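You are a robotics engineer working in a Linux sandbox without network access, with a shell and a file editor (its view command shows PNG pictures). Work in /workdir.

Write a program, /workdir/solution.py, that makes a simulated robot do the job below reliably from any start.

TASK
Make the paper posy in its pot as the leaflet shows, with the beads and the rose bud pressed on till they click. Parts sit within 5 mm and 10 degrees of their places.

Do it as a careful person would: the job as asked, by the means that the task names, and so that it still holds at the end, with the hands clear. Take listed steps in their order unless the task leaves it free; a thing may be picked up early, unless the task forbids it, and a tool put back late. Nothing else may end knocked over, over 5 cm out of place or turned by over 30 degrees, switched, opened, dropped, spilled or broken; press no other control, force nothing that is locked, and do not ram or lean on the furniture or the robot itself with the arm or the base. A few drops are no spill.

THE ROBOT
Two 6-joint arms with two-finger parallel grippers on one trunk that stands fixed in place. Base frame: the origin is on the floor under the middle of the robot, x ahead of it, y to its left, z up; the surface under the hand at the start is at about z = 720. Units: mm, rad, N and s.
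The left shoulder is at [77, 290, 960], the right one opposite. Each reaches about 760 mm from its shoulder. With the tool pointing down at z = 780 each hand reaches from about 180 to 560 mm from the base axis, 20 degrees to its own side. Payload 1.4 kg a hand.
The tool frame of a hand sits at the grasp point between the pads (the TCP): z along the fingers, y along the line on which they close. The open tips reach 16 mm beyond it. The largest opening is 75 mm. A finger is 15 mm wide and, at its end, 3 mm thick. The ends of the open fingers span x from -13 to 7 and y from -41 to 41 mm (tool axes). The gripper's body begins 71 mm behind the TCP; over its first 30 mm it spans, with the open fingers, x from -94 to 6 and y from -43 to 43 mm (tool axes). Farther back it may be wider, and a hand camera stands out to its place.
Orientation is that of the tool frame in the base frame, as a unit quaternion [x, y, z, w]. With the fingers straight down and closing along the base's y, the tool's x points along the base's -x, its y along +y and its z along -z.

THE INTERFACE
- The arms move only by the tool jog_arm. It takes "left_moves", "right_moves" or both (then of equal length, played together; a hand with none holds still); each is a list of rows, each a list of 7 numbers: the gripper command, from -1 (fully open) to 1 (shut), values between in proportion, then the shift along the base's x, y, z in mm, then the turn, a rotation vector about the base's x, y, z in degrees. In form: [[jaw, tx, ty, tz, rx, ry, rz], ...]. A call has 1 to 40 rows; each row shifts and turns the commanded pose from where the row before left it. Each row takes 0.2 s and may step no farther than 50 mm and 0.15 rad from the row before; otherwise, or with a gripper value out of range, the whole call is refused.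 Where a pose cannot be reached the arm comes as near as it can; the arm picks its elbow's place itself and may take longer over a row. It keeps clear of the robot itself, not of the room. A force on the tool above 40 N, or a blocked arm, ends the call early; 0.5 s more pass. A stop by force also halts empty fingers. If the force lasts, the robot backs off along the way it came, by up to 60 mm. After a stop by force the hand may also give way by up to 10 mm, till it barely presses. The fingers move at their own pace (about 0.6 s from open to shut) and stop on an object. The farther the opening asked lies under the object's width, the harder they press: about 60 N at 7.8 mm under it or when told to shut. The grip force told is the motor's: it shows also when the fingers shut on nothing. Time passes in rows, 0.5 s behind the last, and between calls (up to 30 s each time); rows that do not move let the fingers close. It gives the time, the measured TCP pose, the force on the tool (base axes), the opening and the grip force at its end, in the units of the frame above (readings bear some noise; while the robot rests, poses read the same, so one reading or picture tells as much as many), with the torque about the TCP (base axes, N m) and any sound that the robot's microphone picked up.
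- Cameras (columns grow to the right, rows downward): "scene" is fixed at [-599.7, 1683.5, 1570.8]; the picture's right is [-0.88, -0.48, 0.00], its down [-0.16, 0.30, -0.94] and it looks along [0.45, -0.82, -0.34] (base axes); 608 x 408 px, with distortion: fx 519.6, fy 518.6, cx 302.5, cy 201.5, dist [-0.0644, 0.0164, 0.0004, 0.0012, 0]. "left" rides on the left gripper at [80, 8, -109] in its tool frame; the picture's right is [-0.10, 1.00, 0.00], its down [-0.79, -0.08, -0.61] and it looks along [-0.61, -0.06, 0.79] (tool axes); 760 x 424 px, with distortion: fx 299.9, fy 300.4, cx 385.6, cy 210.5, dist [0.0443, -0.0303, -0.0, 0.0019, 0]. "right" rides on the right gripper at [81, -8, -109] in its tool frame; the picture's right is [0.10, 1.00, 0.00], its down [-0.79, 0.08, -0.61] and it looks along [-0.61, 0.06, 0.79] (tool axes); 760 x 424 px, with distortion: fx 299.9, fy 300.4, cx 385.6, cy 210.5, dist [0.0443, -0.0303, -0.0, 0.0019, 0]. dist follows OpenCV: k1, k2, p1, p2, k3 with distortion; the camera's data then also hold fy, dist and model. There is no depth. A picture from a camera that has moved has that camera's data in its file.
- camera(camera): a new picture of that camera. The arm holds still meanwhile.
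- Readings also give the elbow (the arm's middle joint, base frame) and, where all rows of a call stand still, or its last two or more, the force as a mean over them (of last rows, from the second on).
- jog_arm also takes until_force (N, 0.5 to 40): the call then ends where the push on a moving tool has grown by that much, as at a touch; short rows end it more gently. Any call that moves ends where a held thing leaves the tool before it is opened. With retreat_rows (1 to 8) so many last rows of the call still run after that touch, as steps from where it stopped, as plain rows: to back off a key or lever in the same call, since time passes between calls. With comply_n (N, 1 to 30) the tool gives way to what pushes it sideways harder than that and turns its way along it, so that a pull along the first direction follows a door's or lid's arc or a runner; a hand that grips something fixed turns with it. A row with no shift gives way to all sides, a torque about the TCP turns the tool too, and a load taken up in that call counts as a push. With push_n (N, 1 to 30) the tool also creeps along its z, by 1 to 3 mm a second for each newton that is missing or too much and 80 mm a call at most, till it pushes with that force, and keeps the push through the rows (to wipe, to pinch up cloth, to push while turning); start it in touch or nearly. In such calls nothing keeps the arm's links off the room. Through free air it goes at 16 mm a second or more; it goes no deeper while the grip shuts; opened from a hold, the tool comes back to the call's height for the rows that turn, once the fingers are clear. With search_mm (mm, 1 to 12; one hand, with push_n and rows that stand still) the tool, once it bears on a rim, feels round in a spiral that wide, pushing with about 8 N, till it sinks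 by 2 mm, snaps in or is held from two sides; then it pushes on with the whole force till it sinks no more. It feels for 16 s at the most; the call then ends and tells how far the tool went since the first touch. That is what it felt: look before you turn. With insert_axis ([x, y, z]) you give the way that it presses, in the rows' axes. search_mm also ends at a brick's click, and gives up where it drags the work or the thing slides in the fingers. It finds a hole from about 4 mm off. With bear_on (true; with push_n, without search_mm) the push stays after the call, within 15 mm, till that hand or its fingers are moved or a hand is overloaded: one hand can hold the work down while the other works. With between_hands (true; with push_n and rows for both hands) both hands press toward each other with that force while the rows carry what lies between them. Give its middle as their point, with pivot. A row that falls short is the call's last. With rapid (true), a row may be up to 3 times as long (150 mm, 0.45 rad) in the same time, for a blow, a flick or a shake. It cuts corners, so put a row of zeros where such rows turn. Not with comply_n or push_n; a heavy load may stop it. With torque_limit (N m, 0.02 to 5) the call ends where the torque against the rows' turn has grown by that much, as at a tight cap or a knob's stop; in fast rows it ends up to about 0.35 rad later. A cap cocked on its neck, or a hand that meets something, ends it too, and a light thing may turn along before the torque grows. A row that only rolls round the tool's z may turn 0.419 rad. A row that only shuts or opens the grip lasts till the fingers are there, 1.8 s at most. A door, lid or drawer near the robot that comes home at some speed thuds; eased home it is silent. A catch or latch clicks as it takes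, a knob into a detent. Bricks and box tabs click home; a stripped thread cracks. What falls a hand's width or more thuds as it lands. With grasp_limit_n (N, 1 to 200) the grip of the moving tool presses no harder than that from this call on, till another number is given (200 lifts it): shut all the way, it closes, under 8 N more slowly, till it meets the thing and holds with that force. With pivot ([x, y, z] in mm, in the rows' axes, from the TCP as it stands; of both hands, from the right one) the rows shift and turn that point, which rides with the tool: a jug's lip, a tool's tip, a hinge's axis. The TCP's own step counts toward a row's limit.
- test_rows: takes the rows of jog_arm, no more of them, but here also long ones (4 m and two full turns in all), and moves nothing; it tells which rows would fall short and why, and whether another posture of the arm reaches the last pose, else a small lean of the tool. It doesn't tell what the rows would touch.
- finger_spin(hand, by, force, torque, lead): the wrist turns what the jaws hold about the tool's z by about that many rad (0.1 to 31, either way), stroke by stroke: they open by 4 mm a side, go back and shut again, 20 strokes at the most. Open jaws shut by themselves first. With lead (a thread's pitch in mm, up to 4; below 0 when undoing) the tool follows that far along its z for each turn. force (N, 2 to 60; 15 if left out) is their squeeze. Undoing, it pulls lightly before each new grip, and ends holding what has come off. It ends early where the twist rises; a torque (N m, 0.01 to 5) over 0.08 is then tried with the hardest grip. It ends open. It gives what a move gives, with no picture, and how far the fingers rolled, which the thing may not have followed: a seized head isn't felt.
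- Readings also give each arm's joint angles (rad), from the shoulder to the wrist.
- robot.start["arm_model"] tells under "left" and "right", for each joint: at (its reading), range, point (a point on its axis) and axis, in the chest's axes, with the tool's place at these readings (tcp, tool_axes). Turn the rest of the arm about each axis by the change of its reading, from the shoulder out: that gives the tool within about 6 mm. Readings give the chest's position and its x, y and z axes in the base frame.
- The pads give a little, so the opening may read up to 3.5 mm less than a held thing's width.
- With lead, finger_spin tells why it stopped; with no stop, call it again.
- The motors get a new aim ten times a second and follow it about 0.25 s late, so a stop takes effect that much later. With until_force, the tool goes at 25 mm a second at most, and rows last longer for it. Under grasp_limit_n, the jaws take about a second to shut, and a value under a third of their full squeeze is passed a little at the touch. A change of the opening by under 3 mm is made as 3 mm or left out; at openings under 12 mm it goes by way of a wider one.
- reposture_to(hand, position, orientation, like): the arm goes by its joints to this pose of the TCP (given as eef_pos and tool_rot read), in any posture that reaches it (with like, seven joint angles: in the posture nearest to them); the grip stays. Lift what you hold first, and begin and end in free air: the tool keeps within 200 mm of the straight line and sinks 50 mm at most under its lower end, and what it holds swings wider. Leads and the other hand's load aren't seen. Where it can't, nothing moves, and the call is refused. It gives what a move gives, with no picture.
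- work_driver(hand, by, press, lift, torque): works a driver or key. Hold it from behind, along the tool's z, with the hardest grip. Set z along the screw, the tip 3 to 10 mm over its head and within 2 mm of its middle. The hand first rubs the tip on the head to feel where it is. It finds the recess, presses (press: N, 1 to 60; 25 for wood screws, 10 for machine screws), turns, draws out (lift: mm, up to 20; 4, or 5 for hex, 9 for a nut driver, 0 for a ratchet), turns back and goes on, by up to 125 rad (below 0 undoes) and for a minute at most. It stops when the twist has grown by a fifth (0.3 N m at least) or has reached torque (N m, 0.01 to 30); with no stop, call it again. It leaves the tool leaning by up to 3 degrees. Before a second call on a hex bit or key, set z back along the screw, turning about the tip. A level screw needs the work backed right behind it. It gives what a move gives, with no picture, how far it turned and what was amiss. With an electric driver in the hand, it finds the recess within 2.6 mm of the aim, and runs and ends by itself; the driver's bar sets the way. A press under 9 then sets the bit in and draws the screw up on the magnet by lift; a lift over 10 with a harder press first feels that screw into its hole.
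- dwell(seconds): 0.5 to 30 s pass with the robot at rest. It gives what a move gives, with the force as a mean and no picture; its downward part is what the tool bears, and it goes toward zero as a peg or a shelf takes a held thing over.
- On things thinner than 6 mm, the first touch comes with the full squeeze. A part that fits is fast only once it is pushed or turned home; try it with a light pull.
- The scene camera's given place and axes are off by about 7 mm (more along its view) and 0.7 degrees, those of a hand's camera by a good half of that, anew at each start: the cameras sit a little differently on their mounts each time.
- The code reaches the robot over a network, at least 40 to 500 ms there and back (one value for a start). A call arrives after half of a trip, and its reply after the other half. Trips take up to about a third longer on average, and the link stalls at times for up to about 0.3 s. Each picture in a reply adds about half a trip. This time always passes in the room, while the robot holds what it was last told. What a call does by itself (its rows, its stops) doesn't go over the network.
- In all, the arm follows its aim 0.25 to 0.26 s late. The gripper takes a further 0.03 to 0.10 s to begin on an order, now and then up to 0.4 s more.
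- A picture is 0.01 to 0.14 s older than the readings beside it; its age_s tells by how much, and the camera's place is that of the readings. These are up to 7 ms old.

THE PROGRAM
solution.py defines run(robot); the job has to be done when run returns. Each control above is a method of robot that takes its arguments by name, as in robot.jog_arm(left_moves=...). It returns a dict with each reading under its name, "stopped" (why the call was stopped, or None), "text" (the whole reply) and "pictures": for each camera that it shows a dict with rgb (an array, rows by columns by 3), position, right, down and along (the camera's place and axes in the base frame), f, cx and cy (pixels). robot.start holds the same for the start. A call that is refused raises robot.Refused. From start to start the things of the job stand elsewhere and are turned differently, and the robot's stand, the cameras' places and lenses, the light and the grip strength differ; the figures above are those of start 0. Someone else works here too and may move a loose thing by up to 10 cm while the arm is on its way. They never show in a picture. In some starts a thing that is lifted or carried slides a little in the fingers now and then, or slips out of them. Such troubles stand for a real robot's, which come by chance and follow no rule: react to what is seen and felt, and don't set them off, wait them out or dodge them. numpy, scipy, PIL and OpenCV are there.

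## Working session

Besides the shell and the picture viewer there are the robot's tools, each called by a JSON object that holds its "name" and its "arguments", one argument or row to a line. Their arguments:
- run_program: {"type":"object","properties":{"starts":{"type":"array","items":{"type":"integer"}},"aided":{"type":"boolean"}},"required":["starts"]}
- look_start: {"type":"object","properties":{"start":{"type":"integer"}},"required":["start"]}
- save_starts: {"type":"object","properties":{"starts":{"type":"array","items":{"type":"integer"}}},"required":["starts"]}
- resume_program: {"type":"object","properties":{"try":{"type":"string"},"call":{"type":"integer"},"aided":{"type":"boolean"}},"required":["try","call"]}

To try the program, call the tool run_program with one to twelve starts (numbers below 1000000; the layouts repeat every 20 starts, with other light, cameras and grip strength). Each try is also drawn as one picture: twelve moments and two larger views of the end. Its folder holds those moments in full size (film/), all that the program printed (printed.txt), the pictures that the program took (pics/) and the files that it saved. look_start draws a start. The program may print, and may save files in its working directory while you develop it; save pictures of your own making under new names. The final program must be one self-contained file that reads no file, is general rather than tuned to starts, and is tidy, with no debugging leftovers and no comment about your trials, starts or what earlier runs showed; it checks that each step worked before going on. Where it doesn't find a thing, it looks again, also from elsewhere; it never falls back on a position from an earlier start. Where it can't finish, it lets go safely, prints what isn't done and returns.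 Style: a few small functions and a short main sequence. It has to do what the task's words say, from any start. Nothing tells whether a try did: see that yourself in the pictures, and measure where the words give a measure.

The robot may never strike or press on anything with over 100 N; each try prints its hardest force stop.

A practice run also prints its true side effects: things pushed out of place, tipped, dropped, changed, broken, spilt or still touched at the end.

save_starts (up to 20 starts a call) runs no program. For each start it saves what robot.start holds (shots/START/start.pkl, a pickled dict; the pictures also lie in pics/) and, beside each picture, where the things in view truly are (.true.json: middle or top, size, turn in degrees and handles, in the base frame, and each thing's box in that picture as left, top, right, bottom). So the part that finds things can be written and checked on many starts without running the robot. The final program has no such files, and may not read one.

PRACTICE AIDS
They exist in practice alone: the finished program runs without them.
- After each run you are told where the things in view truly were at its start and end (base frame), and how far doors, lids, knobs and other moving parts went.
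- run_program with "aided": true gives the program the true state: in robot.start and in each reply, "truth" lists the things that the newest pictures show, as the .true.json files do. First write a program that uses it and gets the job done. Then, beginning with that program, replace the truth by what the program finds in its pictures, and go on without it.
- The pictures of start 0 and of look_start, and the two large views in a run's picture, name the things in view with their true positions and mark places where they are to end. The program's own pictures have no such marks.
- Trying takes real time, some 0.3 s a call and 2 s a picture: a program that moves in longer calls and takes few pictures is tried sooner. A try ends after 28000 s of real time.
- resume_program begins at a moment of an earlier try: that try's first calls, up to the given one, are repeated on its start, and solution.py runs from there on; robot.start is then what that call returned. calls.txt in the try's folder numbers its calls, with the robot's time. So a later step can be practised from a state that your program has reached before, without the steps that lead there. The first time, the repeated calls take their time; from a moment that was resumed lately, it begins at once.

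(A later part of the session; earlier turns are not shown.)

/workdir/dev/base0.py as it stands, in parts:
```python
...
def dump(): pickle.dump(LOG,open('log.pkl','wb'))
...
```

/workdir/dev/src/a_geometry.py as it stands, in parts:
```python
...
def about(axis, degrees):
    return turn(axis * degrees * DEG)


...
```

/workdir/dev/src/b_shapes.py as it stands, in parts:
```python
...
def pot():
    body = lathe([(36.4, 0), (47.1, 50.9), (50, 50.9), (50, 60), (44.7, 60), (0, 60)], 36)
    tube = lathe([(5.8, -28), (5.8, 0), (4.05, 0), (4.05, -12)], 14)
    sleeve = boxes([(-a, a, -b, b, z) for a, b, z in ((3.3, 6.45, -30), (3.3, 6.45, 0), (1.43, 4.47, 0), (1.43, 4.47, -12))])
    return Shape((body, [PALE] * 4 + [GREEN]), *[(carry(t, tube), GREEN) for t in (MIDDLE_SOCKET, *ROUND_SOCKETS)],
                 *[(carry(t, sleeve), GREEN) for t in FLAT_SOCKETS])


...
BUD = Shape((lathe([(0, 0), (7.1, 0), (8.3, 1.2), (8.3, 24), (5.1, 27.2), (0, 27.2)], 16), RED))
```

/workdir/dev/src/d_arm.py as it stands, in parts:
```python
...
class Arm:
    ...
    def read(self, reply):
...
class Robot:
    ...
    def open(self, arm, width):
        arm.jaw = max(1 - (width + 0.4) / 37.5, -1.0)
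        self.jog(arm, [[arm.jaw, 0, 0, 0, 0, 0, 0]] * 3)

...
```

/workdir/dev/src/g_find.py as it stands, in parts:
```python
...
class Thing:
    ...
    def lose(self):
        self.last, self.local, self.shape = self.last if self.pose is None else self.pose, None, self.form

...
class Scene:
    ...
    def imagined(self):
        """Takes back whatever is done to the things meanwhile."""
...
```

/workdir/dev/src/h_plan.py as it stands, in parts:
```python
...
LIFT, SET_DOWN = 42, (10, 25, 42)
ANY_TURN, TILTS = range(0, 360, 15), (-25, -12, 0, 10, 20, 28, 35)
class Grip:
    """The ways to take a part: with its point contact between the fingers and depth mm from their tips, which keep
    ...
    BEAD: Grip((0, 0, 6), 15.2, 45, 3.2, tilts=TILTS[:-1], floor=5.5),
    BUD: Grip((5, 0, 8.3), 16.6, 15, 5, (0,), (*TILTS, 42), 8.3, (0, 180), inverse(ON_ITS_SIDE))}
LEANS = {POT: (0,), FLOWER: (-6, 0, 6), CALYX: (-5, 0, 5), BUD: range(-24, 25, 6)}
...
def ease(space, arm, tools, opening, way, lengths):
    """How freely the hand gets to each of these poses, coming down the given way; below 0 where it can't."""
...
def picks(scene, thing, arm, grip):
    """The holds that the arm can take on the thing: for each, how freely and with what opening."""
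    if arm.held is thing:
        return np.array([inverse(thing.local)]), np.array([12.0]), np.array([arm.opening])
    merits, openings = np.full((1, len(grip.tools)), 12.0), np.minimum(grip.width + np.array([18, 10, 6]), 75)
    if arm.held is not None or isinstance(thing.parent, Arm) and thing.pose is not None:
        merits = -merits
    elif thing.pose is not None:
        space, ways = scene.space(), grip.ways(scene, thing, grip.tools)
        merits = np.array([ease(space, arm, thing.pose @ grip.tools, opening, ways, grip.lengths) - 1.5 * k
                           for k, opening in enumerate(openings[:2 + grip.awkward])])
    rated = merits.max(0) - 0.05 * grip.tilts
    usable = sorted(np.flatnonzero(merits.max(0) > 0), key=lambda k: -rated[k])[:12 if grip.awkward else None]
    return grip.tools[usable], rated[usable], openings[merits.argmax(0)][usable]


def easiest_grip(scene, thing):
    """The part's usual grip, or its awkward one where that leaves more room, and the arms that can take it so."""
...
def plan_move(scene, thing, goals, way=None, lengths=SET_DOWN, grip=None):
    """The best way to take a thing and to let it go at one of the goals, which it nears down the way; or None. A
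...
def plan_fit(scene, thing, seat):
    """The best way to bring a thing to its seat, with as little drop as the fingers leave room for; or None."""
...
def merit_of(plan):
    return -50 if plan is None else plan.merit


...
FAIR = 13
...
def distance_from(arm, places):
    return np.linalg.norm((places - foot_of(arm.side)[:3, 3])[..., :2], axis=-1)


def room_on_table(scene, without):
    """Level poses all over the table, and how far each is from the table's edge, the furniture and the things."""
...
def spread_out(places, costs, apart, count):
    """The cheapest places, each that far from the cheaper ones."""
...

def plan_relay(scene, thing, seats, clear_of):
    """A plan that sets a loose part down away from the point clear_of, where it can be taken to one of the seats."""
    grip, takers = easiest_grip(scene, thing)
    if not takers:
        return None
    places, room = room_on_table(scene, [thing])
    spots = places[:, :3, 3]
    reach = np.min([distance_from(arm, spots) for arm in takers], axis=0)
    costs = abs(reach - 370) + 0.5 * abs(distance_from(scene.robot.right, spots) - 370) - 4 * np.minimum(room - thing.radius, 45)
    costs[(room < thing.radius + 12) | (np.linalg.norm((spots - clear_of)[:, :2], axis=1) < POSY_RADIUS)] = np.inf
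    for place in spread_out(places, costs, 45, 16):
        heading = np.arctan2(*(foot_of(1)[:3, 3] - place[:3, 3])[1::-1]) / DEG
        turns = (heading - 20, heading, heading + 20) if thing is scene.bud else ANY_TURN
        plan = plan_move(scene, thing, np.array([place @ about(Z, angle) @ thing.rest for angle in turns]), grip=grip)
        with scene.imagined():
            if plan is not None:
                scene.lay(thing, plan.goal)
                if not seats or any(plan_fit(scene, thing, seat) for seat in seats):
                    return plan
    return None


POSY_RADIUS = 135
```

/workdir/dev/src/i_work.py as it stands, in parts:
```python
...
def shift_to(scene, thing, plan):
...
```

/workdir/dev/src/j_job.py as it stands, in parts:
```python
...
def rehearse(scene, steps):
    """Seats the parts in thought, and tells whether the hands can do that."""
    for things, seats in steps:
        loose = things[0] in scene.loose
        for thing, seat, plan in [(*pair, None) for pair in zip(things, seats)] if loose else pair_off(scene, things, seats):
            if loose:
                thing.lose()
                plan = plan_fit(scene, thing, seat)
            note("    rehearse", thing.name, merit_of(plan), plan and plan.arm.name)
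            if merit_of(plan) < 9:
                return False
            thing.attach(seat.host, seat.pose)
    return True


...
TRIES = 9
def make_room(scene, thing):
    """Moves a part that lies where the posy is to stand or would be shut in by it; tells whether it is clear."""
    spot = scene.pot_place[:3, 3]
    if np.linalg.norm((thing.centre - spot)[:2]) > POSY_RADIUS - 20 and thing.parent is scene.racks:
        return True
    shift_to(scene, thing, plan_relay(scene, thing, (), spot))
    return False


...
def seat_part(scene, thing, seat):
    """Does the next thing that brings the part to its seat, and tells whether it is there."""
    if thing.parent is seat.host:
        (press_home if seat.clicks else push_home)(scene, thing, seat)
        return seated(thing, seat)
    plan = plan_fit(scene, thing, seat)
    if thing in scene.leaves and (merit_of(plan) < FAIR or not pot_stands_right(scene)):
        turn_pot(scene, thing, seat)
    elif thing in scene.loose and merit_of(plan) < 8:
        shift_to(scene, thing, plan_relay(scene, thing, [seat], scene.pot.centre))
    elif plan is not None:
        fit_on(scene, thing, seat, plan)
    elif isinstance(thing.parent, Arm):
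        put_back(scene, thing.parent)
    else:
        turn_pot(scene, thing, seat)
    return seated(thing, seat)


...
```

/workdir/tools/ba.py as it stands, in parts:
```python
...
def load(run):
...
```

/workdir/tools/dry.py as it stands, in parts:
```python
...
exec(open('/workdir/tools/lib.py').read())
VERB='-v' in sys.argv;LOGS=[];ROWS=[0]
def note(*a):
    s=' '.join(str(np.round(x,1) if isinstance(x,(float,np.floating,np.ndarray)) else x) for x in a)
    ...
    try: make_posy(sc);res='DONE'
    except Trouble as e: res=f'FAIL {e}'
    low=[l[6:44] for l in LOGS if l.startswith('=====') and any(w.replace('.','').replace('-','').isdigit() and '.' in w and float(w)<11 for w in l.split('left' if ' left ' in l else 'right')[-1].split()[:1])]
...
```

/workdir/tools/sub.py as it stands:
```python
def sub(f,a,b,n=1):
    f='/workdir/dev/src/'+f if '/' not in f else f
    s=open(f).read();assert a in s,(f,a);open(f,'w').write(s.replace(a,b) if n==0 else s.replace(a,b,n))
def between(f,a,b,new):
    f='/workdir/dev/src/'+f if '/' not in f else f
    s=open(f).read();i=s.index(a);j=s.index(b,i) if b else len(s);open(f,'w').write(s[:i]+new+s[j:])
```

```bash
cd /workdir && export OMP_NUM_THREADS=1 OPENBLAS_NUM_THREADS=1 && cat > /tmp/e7.py <<'E'
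exec(open('/workdir/tools/sub.py').read())
sub('h_plan.py','''    BUD: Grip((5, 0, 8.3), 16.6, 15, 5, (0,), (*TILTS, 42), 8.3,''','''    BUD: Grip((8.5, 0, 8.3), 16.6, 15, 5, (0,), (-33, *TILTS, 42), 8.3,''')
sub('h_plan.py','''    if arm.held is thing:
        return''','''    if arm.held is thing and thing.pose is not None:
        return''')
sub('h_plan.py','''    if arm.held is not None or isinstance''','''    if arm.held not in (None, thing) or isinstance''')
between('h_plan.py','def plan_relay(','POSY_RADIUS =','''def plan_free_fit(scene, thing, seat):
    """The best way to bring a part to its seat if it could be taken anyhow."""
    with scene.imagined():
        thing.lose()
        return plan_fit(scene, thing, seat)


def plan_relay(scene, thing, onward=None):
    """A plan that sets a loose part down clear of the posy, and so that it can be taken as the onward plan needs."""
    grip, takers = easiest_grip(scene, thing)
    if not takers:
        return None
    places, room = room_on_table(scene, [thing])
    spots, space = places[:, :3, 3], scene.space([thing])
    reach = np.min([distance_from(arm, spots) for arm in takers], axis=0)
    later = distance_from(onward.arm if onward else scene.robot.right, spots)
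    costs = abs(reach - 370) + 0.5 * abs(later - 370) - 4 * np.minimum(room - thing.radius, 45)
    costs[(room < thing.radius + 12) | (np.linalg.norm((spots - scene.pot_place[:3, 3])[:, :2], axis=1) < POSY_RADIUS)] = np.inf
    plans, turns = [], np.array([about(Z, angle) @ thing.rest for angle in ANY_TURN])
    for place in spread_out(places, costs, 40, 60):
        goals = place @ turns
        if onward:
            goals = goals[ease(space, onward.arm, goals @ onward.hold, onward.opening, scene.bench[:3, 2], SET_DOWN) > 7]
        if len(goals) and (plan := plan_move(scene, thing, goals, grip=grip)):
            plans.append(plan)
            if plan.merit > FAIR or len(plans) > 3:
                break
    return max(plans, key=merit_of, default=None)


''')
sub('j_job.py','plan_relay(scene, thing, (), spot)','plan_relay(scene, thing)')
sub('j_job.py','''    elif thing in scene.loose and merit_of(plan) < 8:
        shift_to(scene, thing, plan_relay(scene, thing, [seat], scene.pot.centre))
''','''    elif thing in scene.loose and merit_of(plan) < min(10, merit_of(onward := plan_free_fit(scene, thing, seat)) - 3):
        shift_to(scene, thing, plan_relay(scene, thing, onward))
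''')
sub('j_job.py','''            if loose:
                thing.lose()
                plan = plan_fit(scene, thing, seat)
''','''            plan = plan or loose and plan_free_fit(scene, thing, seat) or None
''')
sub('/workdir/tools/dry.py',"    except Trouble as e: res=f'FAIL {e}'","    except Trouble as e: res=f'FAIL {e}';dump_scene(sc,f'/tmp/fail{s}.pkl')")
sub('/workdir/tools/dry.py',"ROWS=[0]\n","ROWS=[0];TRIES=4\n")
E
python3 /tmp/e7.py; cat >> tools/lib.py <<'E'
def dump_scene(sc,f):
    names={id(v):k for k,v in globals().items() if isinstance(v,(Shape,type,Grip))}
    class Saver(pickle.Pickler):
        def persistent_id(self,o): return 'link' if isinstance(o,_L) else names.get(id(o)) if isinstance(o,(Shape,type,Grip)) else None
    Saver(open(f,'wb')).dump(sc)
def read_scene(f):
    class Loader(pickle.Unpickler):
        def persistent_load(self,key): return None if key=='link' else globals()[key]
    return Loader(open(f,'rb')).load()
E
(timeout 570 python3 tools/dry.py 2 3 4 10 > /tmp/d1.txt 2>&1 & timeout 570 python3 tools/dry.py 7 9 13 5 > /tmp/d2.txt 2>&1; wait); cut -c1-420 /tmp/d1.txt /tmp/d2.txt
```

```text
2 FAIL the middle cup isn't done after 4 tries cpu 59 rows s 711 moves 8 low ['move bead left 4.8 [313.4  84.7]'] ['TROUBLE there is no way to move the middle cup']
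3 FAIL the bead isn't done after 4 tries cpu 50 rows s 522 moves 4 low [] ['TROUBLE there is no place to look from']
4 DONE cpu 82 rows s 920 moves 7 low ['move bead right 8.3 [ 437.5 -301.1]', 'move calyx left 8.2 [ 357.3 -271.7]', 'press home bud right 10.0 0'] []
10 DONE cpu 72 rows s 886 moves 6 low [] []
7 DONE cpu 68 rows s 904 moves 5 low ['press home bud right 9.1 0'] []
9 FAIL the bead isn't done after 4 tries cpu 40 rows s 524 moves 7 low [] ['TROUBLE there is no way to move the bead']
13 DONE cpu 76 rows s 885 moves 5 low ['move bead right 10.4 [ 410.3 -418.6]', 'press home bud right 9.8 0'] []
5 FAIL the calyx isn't done after 4 tries cpu 66 rows s 629 moves 8 low ['move bead right 6.5 [ 428.8 -269.8]'] ['TROUBLE there is no way to move the calyx']
```

```bash
cd /workdir && wc -l dev/src/*.py dev/debug.py
```

```text
    77 dev/src/a_geometry.py
   134 dev/src/b_shapes.py
   220 dev/src/c_vision.py
   224 dev/src/d_arm.py
   141 dev/src/e_calibrate.py
   175 dev/src/f_space.py
   303 dev/src/g_find.py
   259 dev/src/h_plan.py
   380 dev/src/i_work.py
   182 dev/src/j_job.py
    82 dev/debug.py
  2177 total
```

```bash
cd /workdir && cat dev/src/a_geometry.py dev/src/b_shapes.py
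```

```text
"""Makes the paper posy of the leaflet: three leaves, three stems with a flower and a bead each, and the rose."""
import contextlib
import copy
import functools
import itertools

import cv2
import numpy as np
from scipy.linalg import block_diag
from scipy.sparse import bsr_matrix, coo_matrix
from scipy.sparse.csgraph import connected_components
from scipy.spatial import cKDTree
from scipy.spatial.transform import Rotation

DEG = np.pi / 180
X, Y, Z = np.eye(3)
IN_DEGREES = np.array([1, 1, 1, DEG, DEG, DEG])


# ---------------------------------------------------------------- poses (4 x 4 matrices, mm)

def unit(v):
    return v / np.maximum(np.linalg.norm(v, axis=-1, keepdims=True), 1e-12)


def pose(place=(0, 0, 0), axes=None):
    t = np.eye(4)
    t[:3, 3] = place
    if axes is not None:
        t[:3, :3] = axes
    return t


def shift(x=0.0, y=0.0, z=0.0):
    return pose((x, y, z))


def turn(vector):
    """A turn about the origin by a rotation vector (rad)."""
    return pose(axes=cv2.Rodrigues(np.asarray(vector, float))[0])


def about(axis, degrees):
    return turn(axis * degrees * DEG)


def inverse(t):
    return pose(-t[:3, :3].T @ t[:3, 3], t[:3, :3].T)


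def carry(t, points):
    return np.asarray(points) @ t[:3, :3].T + t[:3, 3]


def displace(twist):
    return pose(twist[:3], turn(twist[3:])[:3, :3])


def nudge(t, twist):
    """The pose shifted by twist[:3] and turned about its own origin by twist[3:], both in the outer axes."""
    return pose(t[:3, 3] + twist[:3], turn(twist[3:])[:3, :3] @ t[:3, :3])


def twist_between(a, b):
    return np.r_[b[:3, 3] - a[:3, 3], Rotation.from_matrix(b[:3, :3] @ a[:3, :3].T).as_rotvec()]


def angle_between(u, v):
    return np.arccos(np.clip(unit(u) @ unit(v), -1, 1)) / DEG


def grid_of(*axes):
    return np.stack(np.meshgrid(*axes, indexing="ij"), -1)


def ramp(value, low, high):
    return np.clip((value - low) / (high - low), 0, 1)


# ---------------------------------------------------------------- shapes

RED, GREEN, YELLOW, PALE, DARK, WOOD = range(6)


class Shape:
    """A mesh of coloured pieces; each piece is a grid of points whose rows are closed loops."""

    def __init__(self, *pieces):
        self.corners = np.concatenate([grid.reshape(-1, 3) for grid, _ in pieces])
        faces, colours, first = [], [], 0
        for grid, colour in pieces:
            here = first + np.arange(grid.size // 3).reshape(grid.shape[:2])
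            onward = np.roll(here, -1, 1)
            for triple in ((here[:-1], onward[:-1], onward[1:]), (here[:-1], onward[1:], here[1:])):
                faces.append(np.stack(triple, -1).reshape(-1, 3))
                colours.append(np.repeat(np.broadcast_to(colour, len(grid) - 1), grid.shape[1]))
            first += here.size
        self.faces, self.colours = np.concatenate(faces), np.concatenate(colours)
        meeting = {}
        for number, face in enumerate(self.faces.tolist()):
            for edge in itertools.combinations(sorted(face), 2):
                meeting.setdefault(edge, []).append(number)
        self.edges = np.array(list(meeting))
        self.sides = np.array([(numbers[0], numbers[-1]) for numbers in meeting.values()])
        a, b, c = np.moveaxis(self.corners[self.faces], 1, 0)
        normals = unit(np.cross(b - a, c - a))
        one, other = self.sides.T
        self.sharp = ((one == other) | (self.colours[one] != self.colours[other])
                      | ((normals[one] * normals[other]).sum(1) < 0.65))

    def triangles(self, t):
        return carry(t, self.corners)[self.faces]

    def squashed(self, direction, factor):
        shape = copy.copy(self)
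        shape.corners = self.corners + (factor - 1) * np.outer(self.corners @ direction, direction)
        return shape

    def skin(self):
        """Points some 2.5 mm apart, all over the surface."""
        points = []
        for a, b, c in self.corners[self.faces]:
            u, v = (np.linspace(0, 1, int(np.linalg.norm(edge) / 2) + 2)[:, None] for edge in (b - a, c - b))
            points.append((a + u[:, None] * (b - a + v * (c - b))).reshape(-1, 3))
        points = np.concatenate(points)
        return points[np.unique(np.round(points / 2.5), axis=0, return_index=True)[1]]


def lathe(profile, steps=20):
    """The grid of a profile of (radius, height) pairs, turned about z."""
    radius, height = np.array(profile, float).T
    angle = np.arange(steps) * 2 * np.pi / steps
    radius = np.maximum(radius, 0.01) * 2 / (1 + np.cos(np.pi / steps))
    return np.dstack([np.outer(radius, np.cos(angle)), np.outer(radius, np.sin(angle)), np.outer(height, np.ones(steps))])


def boxes(sections):
    """The grid through rectangles given as (x from, x to, y from, y to, z)."""
    return np.array([[(a, c, z), (b, c, z), (b, d, z), (a, d, z)] for a, b, c, d, z in sections], float)


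def petals(count, foot, bend, tip, notch, bluntness):
    """A bowl along the curve foot, bend, tip (radius, height), with its edge cut into petals down to notch."""
    across = np.tile([0, 0.25, 0.5, 0.75, 1, 0.75, 0.5, 0.25], count)
    s = np.linspace(0, 1, 5)[:, None, None] * (1 - (1 - notch) * across ** bluntness)[:, None]
    radius, height = np.moveaxis((1 - s) ** 2 * foot + 2 * s * (1 - s) * bend + s ** 2 * tip, -1, 0)
    angle = np.arange(len(across)) * 2 * np.pi / len(across)
    return np.dstack([radius * np.cos(angle), radius * np.sin(angle), height])
def bowl(colour, hub_height, *petal_form):
    hub = lathe([(7, 0), (7, hub_height), (2.2, hub_height), (2.2, 0)], 16)
    return Shape((petals(*petal_form), colour), (hub, [colour, colour, DARK]))


def stem(collar, length):
    profile = [(0, 0), (3, 0), (3, collar - 8), (7, collar), (1.8, collar), (1.8, length - 2), (0.8, length), (0, length)]
    return Shape((lathe(profile, 14), [GREEN] * 4 + [PALE] * 3))


def leaf():
    outline = [(0, 0), (4, 0), (4, 34), (8.8, 40), (13.8, 50), (16.2, 60), (16.1, 70), (14.1, 80), (10.7, 90), (6.3, 100),
               (0.2, 112.3)]
    return Shape((boxes([(-1, 1, -half, half, z) for half, z in outline]), GREEN))


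def bead():
    latitude = np.linspace(-0.9, np.pi / 2, 9)
    return Shape((lathe([(0, 0), *zip(7.6 * np.cos(latitude), 5.95 + 7.6 * np.sin(latitude))], 16), YELLOW))


# The mouths of the pot's sockets, z pointing out of them.
MIDDLE_SOCKET = shift(z=85)
ROUND_SOCKETS = [about(Z, 120 * k) @ shift(28.7, 0, 83.1) @ about(Y, 23.2) for k in range(3)]
FLAT_SOCKETS = [about(Z, 120 * k + 60) @ shift(43.2, 0, 78.5) @ about(Y, 44) for k in range(3)]


def pot():
    body = lathe([(36.4, 0), (47.1, 50.9), (50, 50.9), (50, 60), (44.7, 60), (0, 60)], 36)
    tube = lathe([(5.8, -28), (5.8, 0), (4.05, 0), (4.05, -12)], 14)
    sleeve = boxes([(-a, a, -b, b, z) for a, b, z in ((3.3, 6.45, -30), (3.3, 6.45, 0), (1.43, 4.47, 0), (1.43, 4.47, -12))])
    return Shape((body, [PALE] * 4 + [GREEN]), *[(carry(t, tube), GREEN) for t in (MIDDLE_SOCKET, *ROUND_SOCKETS)],
                 *[(carry(t, sleeve), GREEN) for t in FLAT_SOCKETS])


def racks():
    return Shape(*[(boxes([(-a, a, y - 95, y + 95, 0), (-a, a, y - 95, y + 95, 27.2), (0, 0, y, y, 27.2)]), WOOD)
                   for a, y in ((18.1, -200), (20.1, 200))])


FINGER = np.array([(-5.9, 5.8, 0.2, 3, 14.9), (-28, 5.8, 0.8, 7.6, -10.6), (-43.6, 6, 2, 14.2, -27.5),
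                   (-61.5, 6.2, 3.7, 20.7, -43.6), (-90, 7, 3.7, 24, -48), (-90, 7, 3.7, 24, -62)])


@functools.lru_cache(None)
def gripper(opening):
    finger = boxes([FINGER[0] * [1, 1, 0, 0, 1], *FINGER]) + Y * opening / 2
    body = boxes([(-44, -44, 0, 0, -60), (-94, 8, -52, 52, -60), (-94, 8, -52, 52, -86), (-76, -12, -32, 32, -86),
                  (-76, -12, -32, 32, -190)])
    return Shape((finger, DARK), (finger * [1, -1, 1], DARK), (body, DARK))


POT, RACKS, LEAF, BEAD = pot(), racks(), leaf(), bead()
SHORT_STEM, LONG_STEM = stem(75, 89), stem(102, 130)
FLOWER = bowl(PALE, 5, 6, (5, 0), (17.9, 7.2), (23.7, 16.9), 0.39, 1.12)
CALYX = bowl(GREEN, 3.5, 5, (5, 0), (20.4, 0), (26.4, 9.3), 0.28, 1.14)
LARGE_CUP = bowl(RED, 4, 5, (2, 0), (26.4, -0.5), (28.5, 25.8), 0.88, 1.9)
MIDDLE_CUP = bowl(RED, 4, 5, (4.2, 0), (21.7, 2), (20.85, 25.6), 0.89, 2.3)
SMALL_CUP = bowl(RED, 4, 4, (4, 0), (14.3, -0.4), (14.3, 24.3), 0.91, 1.9)
BUD = Shape((lathe([(0, 0), (7.1, 0), (8.3, 1.2), (8.3, 24), (5.1, 27.2), (0, 27.2)], 16), RED))
```

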